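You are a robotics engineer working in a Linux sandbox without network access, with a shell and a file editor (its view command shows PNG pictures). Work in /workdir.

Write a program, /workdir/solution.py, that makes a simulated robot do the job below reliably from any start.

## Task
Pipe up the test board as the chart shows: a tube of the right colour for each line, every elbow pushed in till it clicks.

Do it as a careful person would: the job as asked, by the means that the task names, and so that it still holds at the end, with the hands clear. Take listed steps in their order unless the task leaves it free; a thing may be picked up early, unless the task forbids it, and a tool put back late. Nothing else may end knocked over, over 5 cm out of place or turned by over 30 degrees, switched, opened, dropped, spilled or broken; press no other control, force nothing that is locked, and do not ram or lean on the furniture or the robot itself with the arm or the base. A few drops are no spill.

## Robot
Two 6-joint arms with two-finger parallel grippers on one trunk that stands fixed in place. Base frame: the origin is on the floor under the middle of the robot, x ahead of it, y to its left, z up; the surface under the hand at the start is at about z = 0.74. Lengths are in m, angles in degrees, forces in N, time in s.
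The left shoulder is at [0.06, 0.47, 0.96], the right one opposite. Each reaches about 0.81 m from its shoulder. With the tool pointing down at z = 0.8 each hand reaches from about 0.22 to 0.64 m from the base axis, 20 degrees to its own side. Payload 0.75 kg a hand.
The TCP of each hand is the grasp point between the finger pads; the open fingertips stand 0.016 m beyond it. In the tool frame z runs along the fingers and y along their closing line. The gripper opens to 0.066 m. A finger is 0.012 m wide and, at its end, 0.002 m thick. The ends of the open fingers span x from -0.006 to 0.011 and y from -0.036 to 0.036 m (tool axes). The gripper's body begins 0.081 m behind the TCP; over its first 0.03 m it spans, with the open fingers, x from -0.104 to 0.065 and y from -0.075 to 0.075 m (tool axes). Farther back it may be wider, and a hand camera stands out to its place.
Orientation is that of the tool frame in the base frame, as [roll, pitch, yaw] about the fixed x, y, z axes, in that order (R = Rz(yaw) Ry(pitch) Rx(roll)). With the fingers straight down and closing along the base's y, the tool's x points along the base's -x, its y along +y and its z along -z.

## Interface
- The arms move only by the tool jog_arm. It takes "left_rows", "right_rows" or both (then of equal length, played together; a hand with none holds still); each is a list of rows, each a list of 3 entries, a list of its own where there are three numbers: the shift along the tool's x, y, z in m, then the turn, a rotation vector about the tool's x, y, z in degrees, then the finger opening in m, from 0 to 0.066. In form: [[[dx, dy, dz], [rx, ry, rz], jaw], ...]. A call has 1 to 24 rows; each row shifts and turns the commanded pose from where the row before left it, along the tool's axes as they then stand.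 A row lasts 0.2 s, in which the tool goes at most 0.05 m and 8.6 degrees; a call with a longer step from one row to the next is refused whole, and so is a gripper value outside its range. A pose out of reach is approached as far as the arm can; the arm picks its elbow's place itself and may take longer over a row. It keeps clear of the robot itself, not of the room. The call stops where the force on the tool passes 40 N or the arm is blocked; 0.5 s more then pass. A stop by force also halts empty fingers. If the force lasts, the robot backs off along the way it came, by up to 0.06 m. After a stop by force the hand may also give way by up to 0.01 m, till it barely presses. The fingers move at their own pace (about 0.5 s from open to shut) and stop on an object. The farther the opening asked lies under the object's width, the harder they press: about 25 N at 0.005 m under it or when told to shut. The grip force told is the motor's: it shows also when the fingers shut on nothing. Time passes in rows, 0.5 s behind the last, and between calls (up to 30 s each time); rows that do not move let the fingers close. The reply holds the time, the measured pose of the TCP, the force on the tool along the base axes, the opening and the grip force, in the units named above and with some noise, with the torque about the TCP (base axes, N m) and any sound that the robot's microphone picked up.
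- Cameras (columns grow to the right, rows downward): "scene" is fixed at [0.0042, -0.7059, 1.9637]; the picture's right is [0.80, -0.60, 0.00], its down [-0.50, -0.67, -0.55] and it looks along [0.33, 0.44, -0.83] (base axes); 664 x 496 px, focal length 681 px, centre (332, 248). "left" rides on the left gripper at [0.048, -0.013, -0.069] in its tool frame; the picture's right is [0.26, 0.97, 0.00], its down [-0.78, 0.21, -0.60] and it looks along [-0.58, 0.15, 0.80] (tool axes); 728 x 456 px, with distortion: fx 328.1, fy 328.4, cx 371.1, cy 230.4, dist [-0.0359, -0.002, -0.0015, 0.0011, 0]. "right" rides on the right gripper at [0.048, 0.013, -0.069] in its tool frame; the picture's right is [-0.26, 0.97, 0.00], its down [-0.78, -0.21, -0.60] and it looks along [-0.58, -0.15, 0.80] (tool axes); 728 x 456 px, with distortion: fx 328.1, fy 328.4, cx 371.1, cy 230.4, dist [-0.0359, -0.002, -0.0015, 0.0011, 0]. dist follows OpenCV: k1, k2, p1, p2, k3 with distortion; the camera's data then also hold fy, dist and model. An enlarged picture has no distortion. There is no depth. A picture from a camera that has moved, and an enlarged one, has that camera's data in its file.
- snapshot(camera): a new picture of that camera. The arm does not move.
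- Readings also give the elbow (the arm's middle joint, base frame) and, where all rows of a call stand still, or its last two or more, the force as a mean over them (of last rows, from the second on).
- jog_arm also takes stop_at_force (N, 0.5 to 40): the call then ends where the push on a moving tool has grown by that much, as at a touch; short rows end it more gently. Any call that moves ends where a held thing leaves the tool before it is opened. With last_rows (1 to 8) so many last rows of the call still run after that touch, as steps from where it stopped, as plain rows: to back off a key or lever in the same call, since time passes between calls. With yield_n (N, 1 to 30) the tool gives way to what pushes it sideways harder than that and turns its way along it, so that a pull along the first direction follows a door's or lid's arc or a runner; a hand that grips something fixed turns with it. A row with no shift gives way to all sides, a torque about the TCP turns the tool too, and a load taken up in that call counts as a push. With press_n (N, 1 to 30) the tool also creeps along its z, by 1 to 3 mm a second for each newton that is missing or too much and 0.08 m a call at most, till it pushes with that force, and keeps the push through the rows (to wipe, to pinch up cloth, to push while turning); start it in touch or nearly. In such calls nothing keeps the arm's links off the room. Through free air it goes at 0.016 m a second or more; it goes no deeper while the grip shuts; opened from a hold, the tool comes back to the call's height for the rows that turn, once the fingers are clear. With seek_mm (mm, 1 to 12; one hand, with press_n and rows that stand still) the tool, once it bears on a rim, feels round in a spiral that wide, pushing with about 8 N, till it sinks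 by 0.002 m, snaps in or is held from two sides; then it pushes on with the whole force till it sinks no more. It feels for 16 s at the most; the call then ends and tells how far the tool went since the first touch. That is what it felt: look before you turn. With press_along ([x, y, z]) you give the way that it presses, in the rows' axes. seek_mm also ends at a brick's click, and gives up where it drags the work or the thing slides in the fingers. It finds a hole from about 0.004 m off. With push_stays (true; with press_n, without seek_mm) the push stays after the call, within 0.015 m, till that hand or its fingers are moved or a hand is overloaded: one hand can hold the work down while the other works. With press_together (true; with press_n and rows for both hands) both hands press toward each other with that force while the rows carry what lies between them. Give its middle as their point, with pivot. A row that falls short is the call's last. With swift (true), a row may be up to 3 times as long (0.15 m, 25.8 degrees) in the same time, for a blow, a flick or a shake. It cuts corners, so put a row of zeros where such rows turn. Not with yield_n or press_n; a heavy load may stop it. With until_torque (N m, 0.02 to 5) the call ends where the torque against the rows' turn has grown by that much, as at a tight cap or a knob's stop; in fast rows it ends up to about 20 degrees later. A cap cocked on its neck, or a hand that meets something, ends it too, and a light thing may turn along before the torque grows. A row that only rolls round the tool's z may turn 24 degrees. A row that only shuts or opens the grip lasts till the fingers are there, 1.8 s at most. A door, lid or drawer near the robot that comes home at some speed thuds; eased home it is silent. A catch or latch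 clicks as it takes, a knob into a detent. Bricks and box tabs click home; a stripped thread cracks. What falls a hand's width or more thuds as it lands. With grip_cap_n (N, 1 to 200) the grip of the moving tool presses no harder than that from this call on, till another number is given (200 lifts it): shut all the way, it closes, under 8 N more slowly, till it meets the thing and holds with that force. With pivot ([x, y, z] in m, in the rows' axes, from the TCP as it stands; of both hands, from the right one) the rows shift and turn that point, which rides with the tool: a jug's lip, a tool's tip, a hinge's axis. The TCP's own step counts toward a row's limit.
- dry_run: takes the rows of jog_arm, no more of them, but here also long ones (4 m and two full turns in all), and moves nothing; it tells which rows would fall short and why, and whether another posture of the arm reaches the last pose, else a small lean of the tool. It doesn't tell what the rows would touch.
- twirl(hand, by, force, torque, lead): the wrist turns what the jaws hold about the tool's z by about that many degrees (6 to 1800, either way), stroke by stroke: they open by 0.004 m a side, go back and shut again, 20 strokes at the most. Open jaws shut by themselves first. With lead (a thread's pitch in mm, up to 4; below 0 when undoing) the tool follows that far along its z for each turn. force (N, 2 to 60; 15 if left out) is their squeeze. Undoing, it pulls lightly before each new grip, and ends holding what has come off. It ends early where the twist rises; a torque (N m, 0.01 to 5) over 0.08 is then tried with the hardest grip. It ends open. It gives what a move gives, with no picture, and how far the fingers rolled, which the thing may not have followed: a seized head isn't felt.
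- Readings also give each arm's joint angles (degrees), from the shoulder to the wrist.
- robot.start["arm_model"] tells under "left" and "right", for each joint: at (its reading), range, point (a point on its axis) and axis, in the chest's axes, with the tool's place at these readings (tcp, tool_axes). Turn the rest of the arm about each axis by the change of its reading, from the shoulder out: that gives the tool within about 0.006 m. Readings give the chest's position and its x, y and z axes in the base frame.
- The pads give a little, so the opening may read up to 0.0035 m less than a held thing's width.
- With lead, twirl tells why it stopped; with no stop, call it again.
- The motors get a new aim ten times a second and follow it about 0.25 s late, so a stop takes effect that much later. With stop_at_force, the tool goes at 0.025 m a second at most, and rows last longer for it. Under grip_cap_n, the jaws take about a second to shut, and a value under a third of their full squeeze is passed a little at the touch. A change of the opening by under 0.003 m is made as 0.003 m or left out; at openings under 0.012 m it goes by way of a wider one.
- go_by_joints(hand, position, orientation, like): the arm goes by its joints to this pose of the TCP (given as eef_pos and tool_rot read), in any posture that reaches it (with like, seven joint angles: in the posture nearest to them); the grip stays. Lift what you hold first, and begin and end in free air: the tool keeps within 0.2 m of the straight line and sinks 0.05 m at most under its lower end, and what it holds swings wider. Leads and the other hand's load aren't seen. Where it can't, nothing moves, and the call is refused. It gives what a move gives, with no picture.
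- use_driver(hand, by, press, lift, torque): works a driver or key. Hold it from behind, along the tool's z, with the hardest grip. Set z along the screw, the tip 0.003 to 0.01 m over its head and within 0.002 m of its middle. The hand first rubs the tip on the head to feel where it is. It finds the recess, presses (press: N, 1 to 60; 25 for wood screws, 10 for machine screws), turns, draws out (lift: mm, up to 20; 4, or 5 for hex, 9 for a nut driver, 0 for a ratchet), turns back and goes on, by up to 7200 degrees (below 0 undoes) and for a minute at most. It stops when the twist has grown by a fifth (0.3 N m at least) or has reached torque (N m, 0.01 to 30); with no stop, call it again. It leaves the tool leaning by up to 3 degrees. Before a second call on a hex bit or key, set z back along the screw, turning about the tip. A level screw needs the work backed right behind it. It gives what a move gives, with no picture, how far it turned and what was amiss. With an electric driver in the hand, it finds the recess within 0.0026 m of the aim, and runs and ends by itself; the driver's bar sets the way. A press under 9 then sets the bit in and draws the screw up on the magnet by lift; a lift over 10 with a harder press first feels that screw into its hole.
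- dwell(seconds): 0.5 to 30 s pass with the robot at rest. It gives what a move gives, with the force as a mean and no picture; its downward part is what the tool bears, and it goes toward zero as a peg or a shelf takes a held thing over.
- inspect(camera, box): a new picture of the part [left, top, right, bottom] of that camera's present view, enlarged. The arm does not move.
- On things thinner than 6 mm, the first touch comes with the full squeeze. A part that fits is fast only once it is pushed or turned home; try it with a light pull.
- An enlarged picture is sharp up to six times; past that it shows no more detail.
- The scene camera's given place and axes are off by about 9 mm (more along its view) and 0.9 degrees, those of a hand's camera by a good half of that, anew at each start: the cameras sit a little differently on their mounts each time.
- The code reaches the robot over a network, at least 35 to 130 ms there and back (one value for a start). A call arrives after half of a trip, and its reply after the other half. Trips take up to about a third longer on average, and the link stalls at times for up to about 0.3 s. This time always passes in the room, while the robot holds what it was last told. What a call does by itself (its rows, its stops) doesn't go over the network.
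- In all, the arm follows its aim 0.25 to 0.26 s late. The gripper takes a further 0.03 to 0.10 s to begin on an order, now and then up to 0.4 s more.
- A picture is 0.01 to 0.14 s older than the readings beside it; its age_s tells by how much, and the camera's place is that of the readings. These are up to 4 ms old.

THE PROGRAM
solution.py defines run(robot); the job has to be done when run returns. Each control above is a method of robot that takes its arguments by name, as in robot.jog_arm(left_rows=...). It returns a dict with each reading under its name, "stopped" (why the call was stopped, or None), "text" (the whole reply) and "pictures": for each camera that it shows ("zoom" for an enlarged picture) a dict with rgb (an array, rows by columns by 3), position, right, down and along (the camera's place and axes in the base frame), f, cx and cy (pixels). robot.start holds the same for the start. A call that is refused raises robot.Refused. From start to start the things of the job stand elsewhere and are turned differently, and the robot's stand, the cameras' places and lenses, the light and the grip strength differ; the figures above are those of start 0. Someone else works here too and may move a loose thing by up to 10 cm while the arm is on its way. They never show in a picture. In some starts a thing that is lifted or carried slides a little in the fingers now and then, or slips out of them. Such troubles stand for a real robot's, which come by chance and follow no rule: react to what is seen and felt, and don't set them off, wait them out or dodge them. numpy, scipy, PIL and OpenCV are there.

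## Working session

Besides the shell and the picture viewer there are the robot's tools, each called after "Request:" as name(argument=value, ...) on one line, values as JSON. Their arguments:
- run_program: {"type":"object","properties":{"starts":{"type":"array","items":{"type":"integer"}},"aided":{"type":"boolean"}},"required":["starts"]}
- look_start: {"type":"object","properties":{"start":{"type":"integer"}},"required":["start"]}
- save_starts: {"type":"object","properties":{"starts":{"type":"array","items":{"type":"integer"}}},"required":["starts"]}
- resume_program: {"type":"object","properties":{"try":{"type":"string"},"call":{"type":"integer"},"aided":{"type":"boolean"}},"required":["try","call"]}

Start 0 reads:
t: 0.0
left_eef_pos: [0.3313, 0.1207, 0.9909]
left_tool_rot: [179.2, -0.6, 179.8]
left_ft_force: [0.3, -0.3, 0.3]
left_moment: [0.03, -0.03, 0.02]
left_opening: 0.0661
left_grasp_force: 0.1
left_joint angles: [52.2, 17.7, 0.0, 79.4, 0.0, 83.9, 51.9]
left_elbow: [0.1512, 0.3529, 1.228]
right_eef_pos: [0.3631, -0.2049, 1.0041]
right_tool_rot: [-179.4, -0.7, -179.9]
right_ft_force: [0.2, 0.0, -0.7]
right_moment: [-0.02, -0.06, -0.01]
right_opening: 0.0661
right_grasp_force: 0.1
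right_joint angles: [41.2, 9.6, 0.0, 88.5, 0.0, 82.8, 41.0]
right_elbow: [0.142, -0.398, 1.2459]
chest position: [-0.0001, 0.0, 0.9601]
chest axes: [[1.0, 0.0, 0.0], [0.0, 1.0, 0.0], [0.0, 0.0, 1.0]]
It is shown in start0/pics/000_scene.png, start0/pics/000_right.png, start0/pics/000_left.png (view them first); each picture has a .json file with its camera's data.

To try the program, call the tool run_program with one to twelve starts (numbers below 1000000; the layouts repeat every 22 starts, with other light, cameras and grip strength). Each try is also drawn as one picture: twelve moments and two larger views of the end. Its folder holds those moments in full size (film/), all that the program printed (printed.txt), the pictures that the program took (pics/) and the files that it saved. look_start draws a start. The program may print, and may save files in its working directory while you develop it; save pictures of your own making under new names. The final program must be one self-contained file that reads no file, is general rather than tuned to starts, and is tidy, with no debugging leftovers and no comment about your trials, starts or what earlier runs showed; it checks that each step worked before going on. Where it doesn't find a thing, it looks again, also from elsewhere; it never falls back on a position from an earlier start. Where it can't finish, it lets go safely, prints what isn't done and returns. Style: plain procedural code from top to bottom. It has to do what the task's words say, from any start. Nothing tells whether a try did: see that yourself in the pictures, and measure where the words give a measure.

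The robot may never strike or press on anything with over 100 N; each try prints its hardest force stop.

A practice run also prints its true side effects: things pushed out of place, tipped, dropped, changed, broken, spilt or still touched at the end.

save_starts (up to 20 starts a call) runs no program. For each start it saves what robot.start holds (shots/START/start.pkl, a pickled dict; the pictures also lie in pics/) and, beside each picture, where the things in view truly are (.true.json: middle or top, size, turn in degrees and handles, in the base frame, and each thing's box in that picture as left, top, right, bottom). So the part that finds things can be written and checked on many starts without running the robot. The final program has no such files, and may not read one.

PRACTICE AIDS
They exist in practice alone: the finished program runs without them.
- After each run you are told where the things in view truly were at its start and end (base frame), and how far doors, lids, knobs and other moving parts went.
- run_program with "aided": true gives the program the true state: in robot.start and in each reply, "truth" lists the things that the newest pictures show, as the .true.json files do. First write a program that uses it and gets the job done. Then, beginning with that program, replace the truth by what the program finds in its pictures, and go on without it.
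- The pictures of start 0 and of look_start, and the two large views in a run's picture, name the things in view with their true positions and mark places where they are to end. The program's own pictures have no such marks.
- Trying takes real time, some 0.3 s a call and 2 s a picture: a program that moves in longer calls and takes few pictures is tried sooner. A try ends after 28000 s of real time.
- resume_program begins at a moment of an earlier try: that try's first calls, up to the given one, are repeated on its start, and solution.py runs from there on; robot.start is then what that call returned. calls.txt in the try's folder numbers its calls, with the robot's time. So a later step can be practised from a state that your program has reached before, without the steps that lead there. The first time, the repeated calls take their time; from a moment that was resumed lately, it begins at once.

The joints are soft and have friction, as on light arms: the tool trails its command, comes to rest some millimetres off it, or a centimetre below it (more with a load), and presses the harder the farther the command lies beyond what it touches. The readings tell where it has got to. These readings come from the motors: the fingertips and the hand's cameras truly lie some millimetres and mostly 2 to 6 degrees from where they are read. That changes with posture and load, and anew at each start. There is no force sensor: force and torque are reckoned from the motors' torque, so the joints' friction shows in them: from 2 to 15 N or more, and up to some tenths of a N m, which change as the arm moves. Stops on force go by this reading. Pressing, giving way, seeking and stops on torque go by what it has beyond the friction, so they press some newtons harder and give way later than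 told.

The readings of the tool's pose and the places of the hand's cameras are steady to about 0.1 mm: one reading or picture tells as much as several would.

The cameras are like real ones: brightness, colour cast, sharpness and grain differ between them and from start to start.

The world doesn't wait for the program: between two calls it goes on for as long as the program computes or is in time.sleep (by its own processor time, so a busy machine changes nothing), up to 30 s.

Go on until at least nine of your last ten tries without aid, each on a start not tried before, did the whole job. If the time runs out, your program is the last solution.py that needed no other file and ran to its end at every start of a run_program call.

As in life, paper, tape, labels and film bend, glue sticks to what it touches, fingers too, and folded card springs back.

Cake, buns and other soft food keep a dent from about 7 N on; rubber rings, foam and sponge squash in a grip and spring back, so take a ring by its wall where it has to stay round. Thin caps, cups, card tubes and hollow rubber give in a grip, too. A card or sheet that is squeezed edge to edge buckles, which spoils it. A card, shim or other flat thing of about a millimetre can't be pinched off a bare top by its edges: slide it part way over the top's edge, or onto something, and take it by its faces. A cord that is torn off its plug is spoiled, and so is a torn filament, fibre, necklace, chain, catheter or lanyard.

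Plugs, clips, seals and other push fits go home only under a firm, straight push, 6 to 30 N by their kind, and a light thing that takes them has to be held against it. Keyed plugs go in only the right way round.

```bash
cd /workdir; ls -laR . | head -50; cat start0/pics/*.json; nproc; free -g
```

```text
.:
total 16
drwxr-xr-x  4 agent agent 4096 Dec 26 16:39 .
drwxr-xr-x 22 root  root  4096 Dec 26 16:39 ..
drwxr-xr-x  2 agent agent 4096 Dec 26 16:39 pics
drwxr-xr-x  3 agent agent 4096 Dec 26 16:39 start0

./pics:
total 8
drwxr-xr-x 2 agent agent 4096 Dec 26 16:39 .
drwxr-xr-x 4 agent agent 4096 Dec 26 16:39 ..

./start0:
total 12
drwxr-xr-x 3 agent agent 4096 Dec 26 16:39 .
drwxr-xr-x 4 agent agent 4096 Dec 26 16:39 ..
drwxr-xr-x 2 agent agent 4096 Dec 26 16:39 pics

./start0/pics:
total 1476
drwxr-xr-x 2 agent agent   4096 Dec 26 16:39 .
drwxr-xr-x 3 agent agent   4096 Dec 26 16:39 ..
-rw-r--r-- 1 agent agent    275 Jan  1  1970 000_left.json
-rw-r--r-- 1 agent agent 473658 Jan  1  1970 000_left.png
-rw-r--r-- 1 agent agent    279 Jan  1  1970 000_right.json
-rw-r--r-- 1 agent agent 486577 Jan  1  1970 000_right.png
-rw-r--r-- 1 agent agent    199 Jan  1  1970 000_scene.json
-rw-r--r-- 1 agent agent 526098 Jan  1  1970 000_scene.png
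{"position": [0.2844, 0.1065, 1.0615], "right": [-0.2519, 0.9676, 0.016], "down": [0.7828, 0.1941, 0.5912], "along": [0.569, 0.1615, -0.8063], "f": 328.1, "cx": 371.1, "cy": 230.4, "fy": 328.4, "dist": [-0.0359, -0.002, -0.0015, 0.0011, 0], "model": "radial", "age_s": 0.018}{"position": [0.3159, -0.1918, 1.0724], "right": [0.2533, 0.9673, -0.0128], "down": [0.7838, -0.1975, 0.5889], "along": [0.5671, -0.1592, -0.8081], "f": 328.1, "cx": 371.1, "cy": 230.4, "fy": 328.4, "dist": [-0.0359, -0.002, -0.0015, 0.0011, 0], "model": "radial", "age_s": 0.04}{"position": [0.0042, -0.7059, 1.9637], "right": [0.8005, -0.5994, 0.0], "down": [-0.4996, -0.6672, -0.5524], "along": [0.3311, 0.4422, -0.8336], "f": 681.4, "cx": 332.0, "cy": 248.0, "age_s": 0.027}2
               total        used        free      shared  buff/cache   available
Mem:               3           0           3           0           0           3
Swap:              0           0           0
```

View /workdir/start0/pics/000_scene.png

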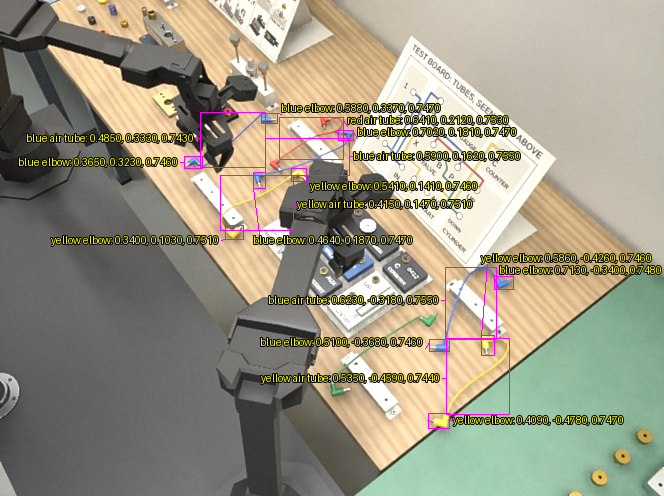

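View /workdir/start0/pics/000_right.png

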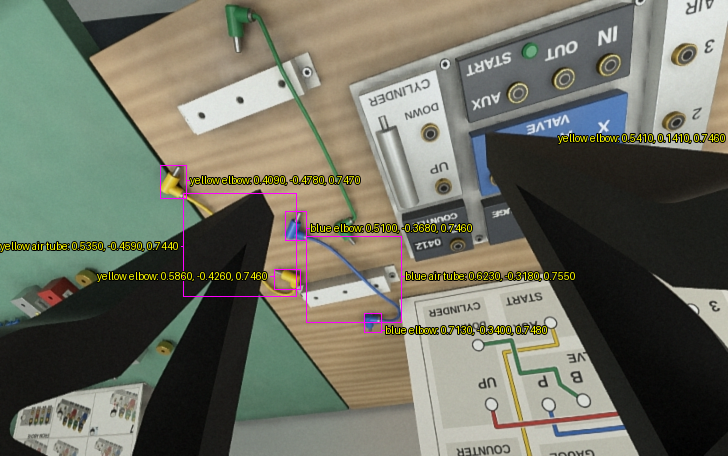

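View /workdir/start0/pics/000_left.png

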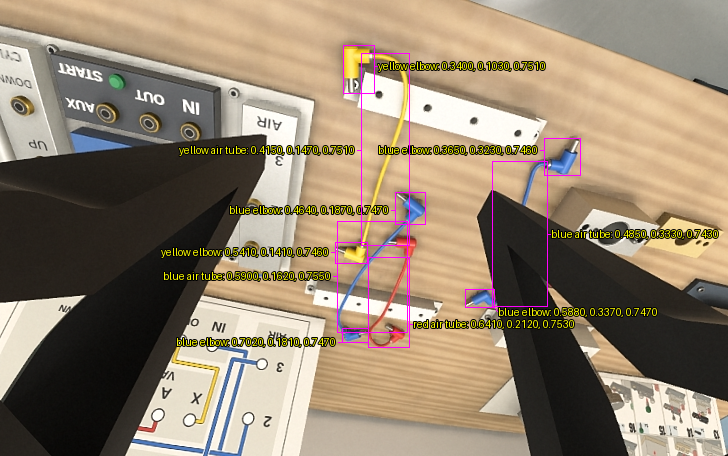

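Request:
save_starts(starts=[0,1,2,3,4,5,6,7,8,9,10,11,12,13,14,15,16,17,18,19])

```text
shots/0: start.pkl, pics/000_scene.true.json, pics/000_right.true.json, pics/000_left.true.json
shots/1: start.pkl, pics/000_scene.true.json, pics/000_right.true.json, pics/000_left.true.json
shots/2: start.pkl, pics/000_scene.true.json, pics/000_right.true.json, pics/000_left.true.json
shots/3: start.pkl, pics/000_scene.true.json, pics/000_right.true.json, pics/000_left.true.json
shots/4: start.pkl, pics/000_scene.true.json, pics/000_right.true.json, pics/000_left.true.json
shots/5: start.pkl, pics/000_scene.true.json, pics/000_right.true.json, pics/000_left.true.json
shots/6: start.pkl, pics/000_scene.true.json, pics/000_right.true.json, pics/000_left.true.json
shots/7: start.pkl, pics/000_scene.true.json, pics/000_right.true.json, pics/000_left.true.json
shots/8: start.pkl, pics/000_scene.true.json, pics/000_right.true.json, pics/000_left.true.json
shots/9: start.pkl, pics/000_scene.true.json, pics/000_right.true.json, pics/000_left.true.json
shots/10: start.pkl, pics/000_scene.true.json, pics/000_right.true.json, pics/000_left.true.json
shots/11: start.pkl, pics/000_scene.true.json, pics/000_right.true.json, pics/000_left.true.json
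shots/12: start.pkl, pics/000_scene.true.json, pics/000_right.true.json, pics/000_left.true.json
shots/13: start.pkl, pics/000_scene.true.json, pics/000_right.true.json, pics/000_left.true.json
shots/14: start.pkl, pics/000_scene.true.json, pics/000_right.true.json, pics/000_left.true.json
shots/15: start.pkl, pics/000_scene.true.json, pics/000_right.true.json, pics/000_left.true.json
shots/16: start.pkl, pics/000_scene.true.json, pics/000_right.true.json, pics/000_left.true.json
shots/17: start.pkl, pics/000_scene.true.json, pics/000_right.true.json, pics/000_left.true.json
shots/18: start.pkl, pics/000_scene.true.json, pics/000_right.true.json, pics/000_left.true.json
shots/19: start.pkl, pics/000_scene.true.json, pics/000_right.true.json, pics/000_left.true.json
```

Request:
look_start(start=1)

```text
t: 0.0
left_eef_pos: [0.3929, 0.2071, 1.021]
left_tool_rot: [179.4, -0.6, 179.9]
left_ft_force: [0.3, 0.1, 0.1]
left_moment: [-0.04, -0.02, 0.0]
left_opening: 0.0659
left_grasp_force: 0.1
left_joint angles: [38.4, 13.4, 0.0, 79.8, -0.1, 87.6, 38.2]
left_elbow: [0.16, 0.391, 1.2379]
right_eef_pos: [0.338, -0.0982, 1.0039]
right_tool_rot: [-179.3, -0.6, -179.7]
right_ft_force: [-0.4, -0.4, 0.6]
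right_moment: [0.0, 0.06, -0.01]
right_opening: 0.0659
right_grasp_force: 0.0
right_joint angles: [53.2, 22.0, 0.0, 70.3, 0.1, 88.6, 52.8]
right_elbow: [0.1609, -0.3361, 1.216]
chest position: [0.0001, -0.0001, 0.9599]
chest axes: [[1.0, 0.0004, 0.0], [-0.0004, 1.0, 0.0], [0.0, 0.0, 1.0]]
pictures: runs/002_start1/pics/000_scene.png, runs/002_start1/pics/000_right.png, runs/002_start1/pics/000_left.png
```

```bash
cd /workdir; ls shots/0 shots/0/pics; cat shots/0/pics/000_scene.true.json; echo; python3 -c "
import pickle
d=pickle.load(open('shots/0/start.pkl','rb'))
for k,v in d.items():
    if k=='pictures':
        for c,p in v.items(): print(c,{a:(b if a!='rgb' else b.shape) for a,b in p.items()})
    else: print(k,v)
"; python3 -V; pip list 2>/dev/null
```

```text
shots/0:
pics
start.pkl

shots/0/pics:
000_left.json
000_left.png
000_left.true.json
000_right.json
000_right.png
000_right.true.json
000_scene.json
000_scene.png
000_scene.true.json
{"time_s": 0.0, "things": [{"name": "blue air tube", "centre": [0.59, 0.162, 0.755], "corners": [[0.479, 0.194, 0.75], [0.696, 0.162, 0.749], [0.7, 0.165, 0.749], [0.479, 0.194, 0.75]], "top_z": 0.763, "box": [265, 138, 349, 175]}, {"name": "blue elbow", "centre": [0.464, 0.187, 0.747], "size": [0.013, 0.026, 0.037], "yaw": -103.0, "tilt": 74, "foot_top_z": [0.736, 0.759], "box": [253, 172, 265, 188]}, {"name": "blue elbow", "centre": [0.702, 0.181, 0.747], "size": [0.013, 0.026, 0.037], "yaw": 42.0, "tilt": 90, "foot_top_z": [0.739, 0.755], "box": [338, 130, 353, 140]}, {"name": "blue air tube", "centre": [0.623, -0.318, 0.755], "corners": [[0.527, -0.369, 0.746], [0.527, -0.369, 0.746], [0.704, -0.326, 0.75], [0.696, -0.293, 0.754]], "top_z": 0.767, "box": [445, 267, 496, 339]}, {"name": "blue elbow", "centre": [0.51, -0.368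, 0.746], "size": [0.013, 0.026, 0.037], "yaw": -91.0, "tilt": 74, "foot_top_z": [0.732, 0.76], "box": [429, 339, 449, 351]}, {"name": "blue elbow", "centre": [0.713, -0.34, 0.748], "size": [0.013, 0.026, 0.037], "yaw": -103.0, "tilt": 90, "foot_top_z": [0.739, 0.756], "box": [494, 276, 513, 289]}, {"name": "blue air tube", "centre": [0.485, 0.333, 0.743], "corners": [[0.378, 0.313, 0.745], [0.382, 0.305, 0.745], [0.588, 0.357, 0.747], [0.588, 0.361, 0.745]], "top_z": 0.747, "box": [200, 112, 265, 167]}, {"name": "blue elbow", "centre": [0.365, 0.323, 0.746], "size": [0.013, 0.026, 0.037], "yaw": -82.0, "tilt": 90, "foot_top_z": [0.739, 0.753], "box": [184, 156, 202, 168]}, {"name": "blue elbow", "centre": [0.588, 0.337, 0.747], "size": [0.013, 0.026, 0.037], "yaw": -123.0, "tilt": 90, "foot_top_z": [0.74, 0.754], "box": [261, 113, 277, 123]}, {"name": "yellow air tube", "centre": [0.415, 0.147, 0.751], "corners": [[0.326, 0.135, 0.757], [0.326, 0.112, 0.752], [0.529, 0.153, 0.747], [0.529, 0.153, 0.747]], "top_z": 0.763, "box": [220, 175, 293, 230]}, {"name": "yellow elbow", "centre": [0.34, 0.103, 0.751], "size": [0.013, 0.026, 0.037], "yaw": -102.0, "tilt": 92, "foot_top_z": [0.743, 0.759], "box": [225, 225, 243, 239]}, {"name": "yellow elbow", "centre": [0.541, 0.141, 0.746], "size": [0.013, 0.026, 0.037], "yaw": 57.0, "tilt": 74, "foot_top_z": [0.733, 0.76], "box": [291, 168, 306, 181]}, {"name": "yellow air tube", "centre": [0.535, -0.459, 0.744], "corners": [[0.426, -0.481, 0.749], [0.426, -0.481, 0.749], [0.617, -0.447, 0.745], [0.607, -0.424, 0.746]], "top_z": 0.749, "box": [446, 338, 509, 414]}, {"name": "yellow elbow", "centre": [0.409, -0.478, 0.747], "size": [0.013, 0.026, 0.037], "yaw": -74.0, "tilt": 74, "foot_top_z": [0.735, 0.759], "box": [428, 413, 449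, 428]}, {"name": "yellow elbow", "centre": [0.586, -0.426, 0.746], "size": [0.013, 0.026, 0.037], "yaw": -85.0, "tilt": 74, "foot_top_z": [0.733, 0.76], "box": [481, 335, 494, 355]}, {"name": "red air tube", "centre": [0.641, 0.212, 0.753], "corners": [[0.531, 0.211, 0.748], [0.531, 0.211, 0.748], [0.72, 0.214, 0.744], [0.713, 0.237, 0.751]], "top_z": 0.763, "box": [279, 117, 343, 159]}]}
stopped None
text t: 0.0
left_eef_pos: [0.3313, 0.1207, 0.9909]
left_tool_rot: [179.2, -0.6, 179.8]
left_ft_force: [0.3, -0.3, 0.3]
left_moment: [0.03, -0.03, 0.02]
left_opening: 0.0661
left_grasp_force: 0.1
left_joint angles: [52.2, 17.7, 0.0, 79.4, 0.0, 83.9, 51.9]
left_elbow: [0.1512, 0.3529, 1.228]
right_eef_pos: [0.3631, -0.2049, 1.0041]
right_tool_rot: [-179.4, -0.7, -179.9]
right_ft_force: [0.2, 0.0, -0.7]
right_moment: [-0.02, -0.06, -0.01]
right_opening: 0.0661
right_grasp_force: 0.1
right_joint angles: [41.2, 9.6, 0.0, 88.5, 0.0, 82.8, 41.0]
right_elbow: [0.142, -0.398, 1.2459]
chest position: [-0.0001, 0.0, 0.9601]
chest axes: [[1.0, 0.0, 0.0], [0.0, 1.0, 0.0], [0.0, 0.0, 1.0]]
t 0.0
left_eef_pos [0.3313, 0.1207, 0.9909]
left_tool_rot [179.2, -0.6, 179.8]
left_ft_force [0.3, -0.3, 0.3]
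left_moment [0.03, -0.03, 0.02]
left_opening 0.0661
left_grasp_force 0.1
left_joint angles [52.2, 17.7, 0.0, 79.4, 0.0, 83.9, 51.9]
left_elbow [0.1512, 0.3529, 1.228]
right_eef_pos [0.3631, -0.2049, 1.0041]
right_tool_rot [-179.4, -0.7, -179.9]
right_ft_force [0.2, 0.0, -0.7]
right_moment [-0.02, -0.06, -0.01]
right_opening 0.0661
right_grasp_force 0.1
right_joint angles [41.2, 9.6, 0.0, 88.5, 0.0, 82.8, 41.0]
right_elbow [0.142, -0.398, 1.2459]
chest position [-0.0001, 0.0, 0.9601]
chest axes [[1.0, 0.0, 0.0], [0.0, 1.0, 0.0], [0.0, 0.0, 1.0]]
scene {'position': array([ 0.0042, -0.7059,  1.9637]), 'right': array([ 0.8005, -0.5994,  0.    ]), 'down': array([-0.4996, -0.6672, -0.5524]), 'along': array([ 0.3311,  0.4422, -0.8336]), 'f': 681.4, 'cx': 332.0, 'cy': 248.0, 'age_s': 0.027, 'rgb': (496, 664, 3)}
right {'position': array([ 0.3159, -0.1918,  1.0724]), 'right': array([ 0.2533,  0.9673, -0.0128]), 'down': array([ 0.7838, -0.1975,  0.5889]), 'along': array([ 0.5671, -0.1592, -0.8081]), 'f': 328.1, 'cx': 371.1, 'cy': 230.4, 'fy': 328.4, 'dist': array([-0.0359, -0.002 , -0.0015,  0.0011,  0.    ]), 'model': 'radial', 'age_s': 0.04, 'rgb': (456, 728, 3)}
left {'position': array([0.2844, 0.1065, 1.0615]), 'right': array([-0.2519,  0.9676,  0.016 ]), 'down': array([0.7828, 0.1941, 0.5912]), 'along': array([ 0.569 ,  0.1615, -0.8063]), 'f': 328.1, 'cx': 371.1, 'cy': 230.4, 'fy': 328.4, 'dist': array([-0.0359, -0.002 , -0.0015,  0.0011,  0.    ]), 'model': 'radial', 'age_s': 0.018, 'rgb': (456, 728, 3)}
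arm_model {'left': {'at': [52.17, 17.73, 0.0, 79.36, 0.0, 83.91, 51.88], 'range': [[-175.0, 175.0], [-104.0, 70.0], [0.0, 0.0], [2.0, 178.0], [-175.0, 175.0], [-105.0, 126.0], [-175.0, 175.0]], 'point': [[0.06, 0.47, -0.048], [0.06, 0.47, 0.0], [0.06, 0.47, 0.0], [0.1508, 0.353, 0.2676], [0.2726, 0.1963, 0.2429], [0.3334, 0.1179, 0.2306], [0.3323, 0.1194, 0.1259]], 'axis': [[0.0, 0.0, -1.0], [0.7898, 0.6134, 0.0], [0.0, 0.0, 0.0], [0.7898, 0.6134, 0.0], [-0.6087, 0.7837, 0.1234], [0.7898, 0.6134, 0.0], [0.0107, -0.0137, 0.9998]], 'slides': [False, False, False, False, False, False, False], 'tcp': [0.3314, 0.1207, 0.0309], 'tool_axes': [[-0.9999, 0.0042, 0.01], [0.0043, 0.9999, 0.0137], [-0.0099, 0.0137, -0.9999]]}, 'right': {'at': [41.16, 9.61, 0.0, 88.47, 0.04, 82.84, 40.96], 'range': [[-175.0, 175.0], [-104.0, 70.0], [0.0, 0.0], [2.0, 178.0], [-175.0, 175.0], [-105.0, 126.0], [-175.0, 175.0]], 'point': [[0.06, -0.47, -0.0481], [0.06, -0.47, 0.0], [0.06, -0.47, 0.0], [0.1419, -0.3984, 0.2859], [0.291, -0.2681, 0.2578], [0.3655, -0.2029, 0.2437], [0.3642, -0.204, 0.139]], 'axis': [[0.0, 0.0, 1.0], [-0.6581, 0.7529, 0.0], [0.0, 0.0, 0.0], [-0.6581, 0.7529, 0.0], [0.7454, 0.6516, -0.1405], [-0.658, 0.753, 0.0007], [-0.0125, -0.01, -0.9999]], 'slides': [False, False, False, False, False, False, False], 'tcp': [0.3631, -0.2049, 0.044], 'tool_axes': [[-0.9999, -0.0025, 0.0118], [-0.0026, 0.9999, -0.0099], [-0.0117, -0.01, -0.9999]]}}
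Python 3.13.15
```

View /workdir/runs/002_start1/pics/000_scene.png

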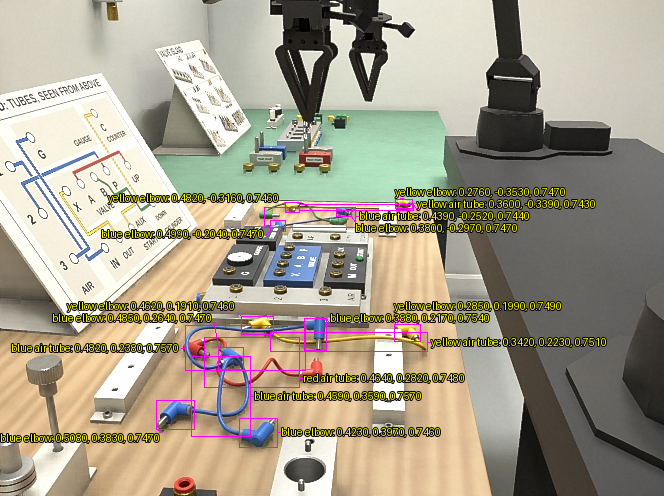

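```bash
cd /workdir; mkdir -p tmp; cat > sheet.py <<'E'
import sys, cv2, numpy as np
def sheet(paths, out, cols=3, scale=1.0, labels=None):
    ims=[cv2.imread(p) if isinstance(p,str) else p for p in paths]
    h=max(i.shape[0] for i in ims); w=max(i.shape[1] for i in ims)
    rows=(len(ims)+cols-1)//cols
    S=np.zeros((rows*h,cols*w,3),np.uint8)
    for k,i in enumerate(ims):
        i=i.copy()
        cv2.putText(i,str(labels[k] if labels else k),(5,22),0,0.7,(255,0,255),2)
        S[k//cols*h:k//cols*h+i.shape[0],k%cols*w:k%cols*w+i.shape[1]]=i
    if scale!=1: S=cv2.resize(S,None,fx=scale,fy=scale,interpolation=cv2.INTER_AREA)
    cv2.imwrite(out,S)
if __name__=='__main__':
    sheet(sys.argv[4:],sys.argv[1],int(sys.argv[2]),float(sys.argv[3]),[p.split('/')[-1][:-4] for p in sys.argv[4:]])
E
python3 -c "
from sheet import sheet
sheet([f'shots/{i}/pics/000_scene.png' for i in range(9)],'tmp/s1.png',3,1.0)
sheet([f'shots/{i}/pics/000_scene.png' for i in range(9,18)],'tmp/s2.png',3,1.0,list(range(9,18)))
import pickle,numpy as np
for i in range(20):
    d=pickle.load(open(f'shots/{i}/start.pkl','rb'))
    p=d['pictures']['scene']; print(i,p['position'],p['along'],p['f'],p['rgb'].shape,d['pictures']['left']['f'],d['pictures']['left']['rgb'].shape,d['chest position'],d['left_eef_pos'],d['right_eef_pos'])
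"; python3 -c "import cv2,scipy,numpy,PIL;print(cv2.__version__,scipy.__version__,numpy.__version__,PIL.__version__)"; fc-list | head; find / -name "*.ttf" 2>/dev/null | head
```

```text
0 [ 0.0042 -0.7059  1.9637] [ 0.3311  0.4422 -0.8336] 681.4 (496, 664, 3) 328.1 (456, 728, 3) [-0.0001, 0.0, 0.9601] [0.3313, 0.1207, 0.9909] [0.3631, -0.2049, 1.0041]
1 [0.319  0.9169 1.1158] [ 0.0723 -0.9387 -0.337 ] 681.4 (496, 664, 3) 328.1 (456, 728, 3) [0.0001, -0.0001, 0.9599] [0.3929, 0.2071, 1.021] [0.338, -0.0982, 1.0039]
2 [ 0.3136 -0.9146  1.1507] [ 0.1348  0.9206 -0.3664] 681.4 (496, 664, 3) 328.1 (456, 728, 3) [-0.0001, -0.0, 0.96] [0.324, 0.1398, 1.0235] [0.4179, -0.2455, 0.9857]
3 [ 0.1397 -0.8811  1.1275] [ 0.321   0.8828 -0.343 ] 681.4 (496, 664, 3) 328.1 (456, 728, 3) [-0.0, 0.0001, 0.9601] [0.3698, 0.1939, 1.0182] [0.3771, -0.1779, 0.9907]
4 [0.2874 0.8461 1.0583] [ 0.1443 -0.9629 -0.228 ] 663.3 (496, 664, 3) 328.1 (456, 728, 3) [-0.0001, -0.0, 0.96] [0.2798, 0.0727, 1.0731] [0.3627, -0.2062, 1.0458]
5 [0.1813 0.8084 1.2658] [ 0.2351 -0.8574 -0.4577] 654.1 (496, 664, 3) 328.1 (456, 728, 3) [-0.0, -0.0001, 0.9601] [0.3214, 0.1465, 1.009] [0.3269, -0.132, 1.023]
6 [0.127  0.7516 1.3772] [ 0.3585 -0.7085 -0.6079] 524.1 (496, 664, 3) 328.1 (456, 728, 3) [0.0001, -0.0001, 0.9601] [0.3104, 0.1694, 1.0614] [0.265, -0.114, 1.0804]
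7 [ 0.1736 -0.9537  1.1453] [ 0.2554  0.9116 -0.322 ] 681.4 (496, 664, 3) 328.1 (456, 728, 3) [-0.0001, -0.0, 0.9601] [0.2729, 0.0948, 1.0667] [0.3205, -0.1483, 1.0449]
8 [ 0.1433 -0.88    1.0726] [ 0.3065  0.9127 -0.2704] 622.4 (496, 664, 3) 328.1 (456, 728, 3) [0.0, -0.0001, 0.96] [0.3242, 0.1406, 1.0315] [0.2586, -0.1277, 1.0767]
9 [0.3159 0.5856 1.6673] [ 0.0665 -0.5827 -0.81  ] 584.3 (496, 664, 3) 328.1 (456, 728, 3) [-0.0001, 0.0, 0.96] [0.3178, 0.1543, 1.0391] [0.3286, -0.1295, 1.0577]
10 [0.0824 0.8852 1.1556] [ 0.3913 -0.8363 -0.384 ] 681.4 (496, 664, 3) 328.1 (456, 728, 3) [0.0001, 0.0, 0.9599] [0.3648, 0.2021, 1.01] [0.3398, -0.0925, 0.9977]
11 [0.2538 0.8507 1.1149] [ 0.1653 -0.9387 -0.3025] 652.8 (496, 664, 3) 328.1 (456, 728, 3) [-0.0001, -0.0001, 0.9598] [0.2686, 0.1073, 1.0786] [0.3755, -0.1806, 1.0037]
12 [0.2683 0.003  1.8728] [ 0.1035  0.0239 -0.9943] 463.8 (496, 664, 3) 328.1 (456, 728, 3) [0.0, -0.0, 0.9601] [0.2647, 0.117, 1.0769] [0.272, -0.0968, 1.0583]
13 [ 0.1946 -0.9021  1.163 ] [ 0.2501  0.8825 -0.3982] 621.9 (496, 664, 3) 328.1 (456, 728, 3) [0.0, -0.0002, 0.9601] [0.2815, 0.0627, 1.0531] [0.3512, -0.2253, 0.9864]
14 [0.0367 0.9041 1.1083] [ 0.4651 -0.8342 -0.2961] 681.4 (496, 664, 3) 328.1 (456, 728, 3) [0.0001, 0.0, 0.96] [0.3476, 0.2312, 0.99] [0.3379, -0.1, 1.0266]
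15 [ 0.1833 -0.9206  1.0925] [ 0.2369  0.9356 -0.2619] 681.4 (496, 664, 3) 328.1 (456, 728, 3) [-0.0001, 0.0, 0.96] [0.3854, 0.1589, 0.9608] [0.2738, -0.0914, 1.0671]
16 [0.1205 0.8266 1.2077] [ 0.3813 -0.8414 -0.3829] 681.4 (496, 664, 3) 328.1 (456, 728, 3) [-0.0001, -0.0, 0.9602] [0.3166, 0.157, 1.0625] [0.3119, -0.1656, 1.046]
17 [0.0247 0.7858 1.1753] [ 0.5081 -0.7844 -0.3558] 677.5 (496, 664, 3) 328.1 (456, 728, 3) [-0.0002, 0.0001, 0.9599] [0.2628, 0.1199, 1.0882] [0.3214, -0.1461, 1.0662]
18 [0.0941 0.8886 1.1402] [ 0.4058 -0.8646 -0.2965] 681.4 (496, 664, 3) 328.1 (456, 728, 3) [-0.0, 0.0, 0.9599] [0.3249, 0.1394, 1.0488] [0.388, -0.1498, 0.9607]
19 [ 0.0934 -0.8594  1.0789] [ 0.3743  0.8853 -0.2761] 681.4 (496, 664, 3) 328.1 (456, 728, 3) [-0.0, -0.0001, 0.96] [0.3724, 0.1874, 0.9832] [0.3908, -0.1426, 0.9608]
4.12.0 1.16.1 2.3.5 12.3.0
```

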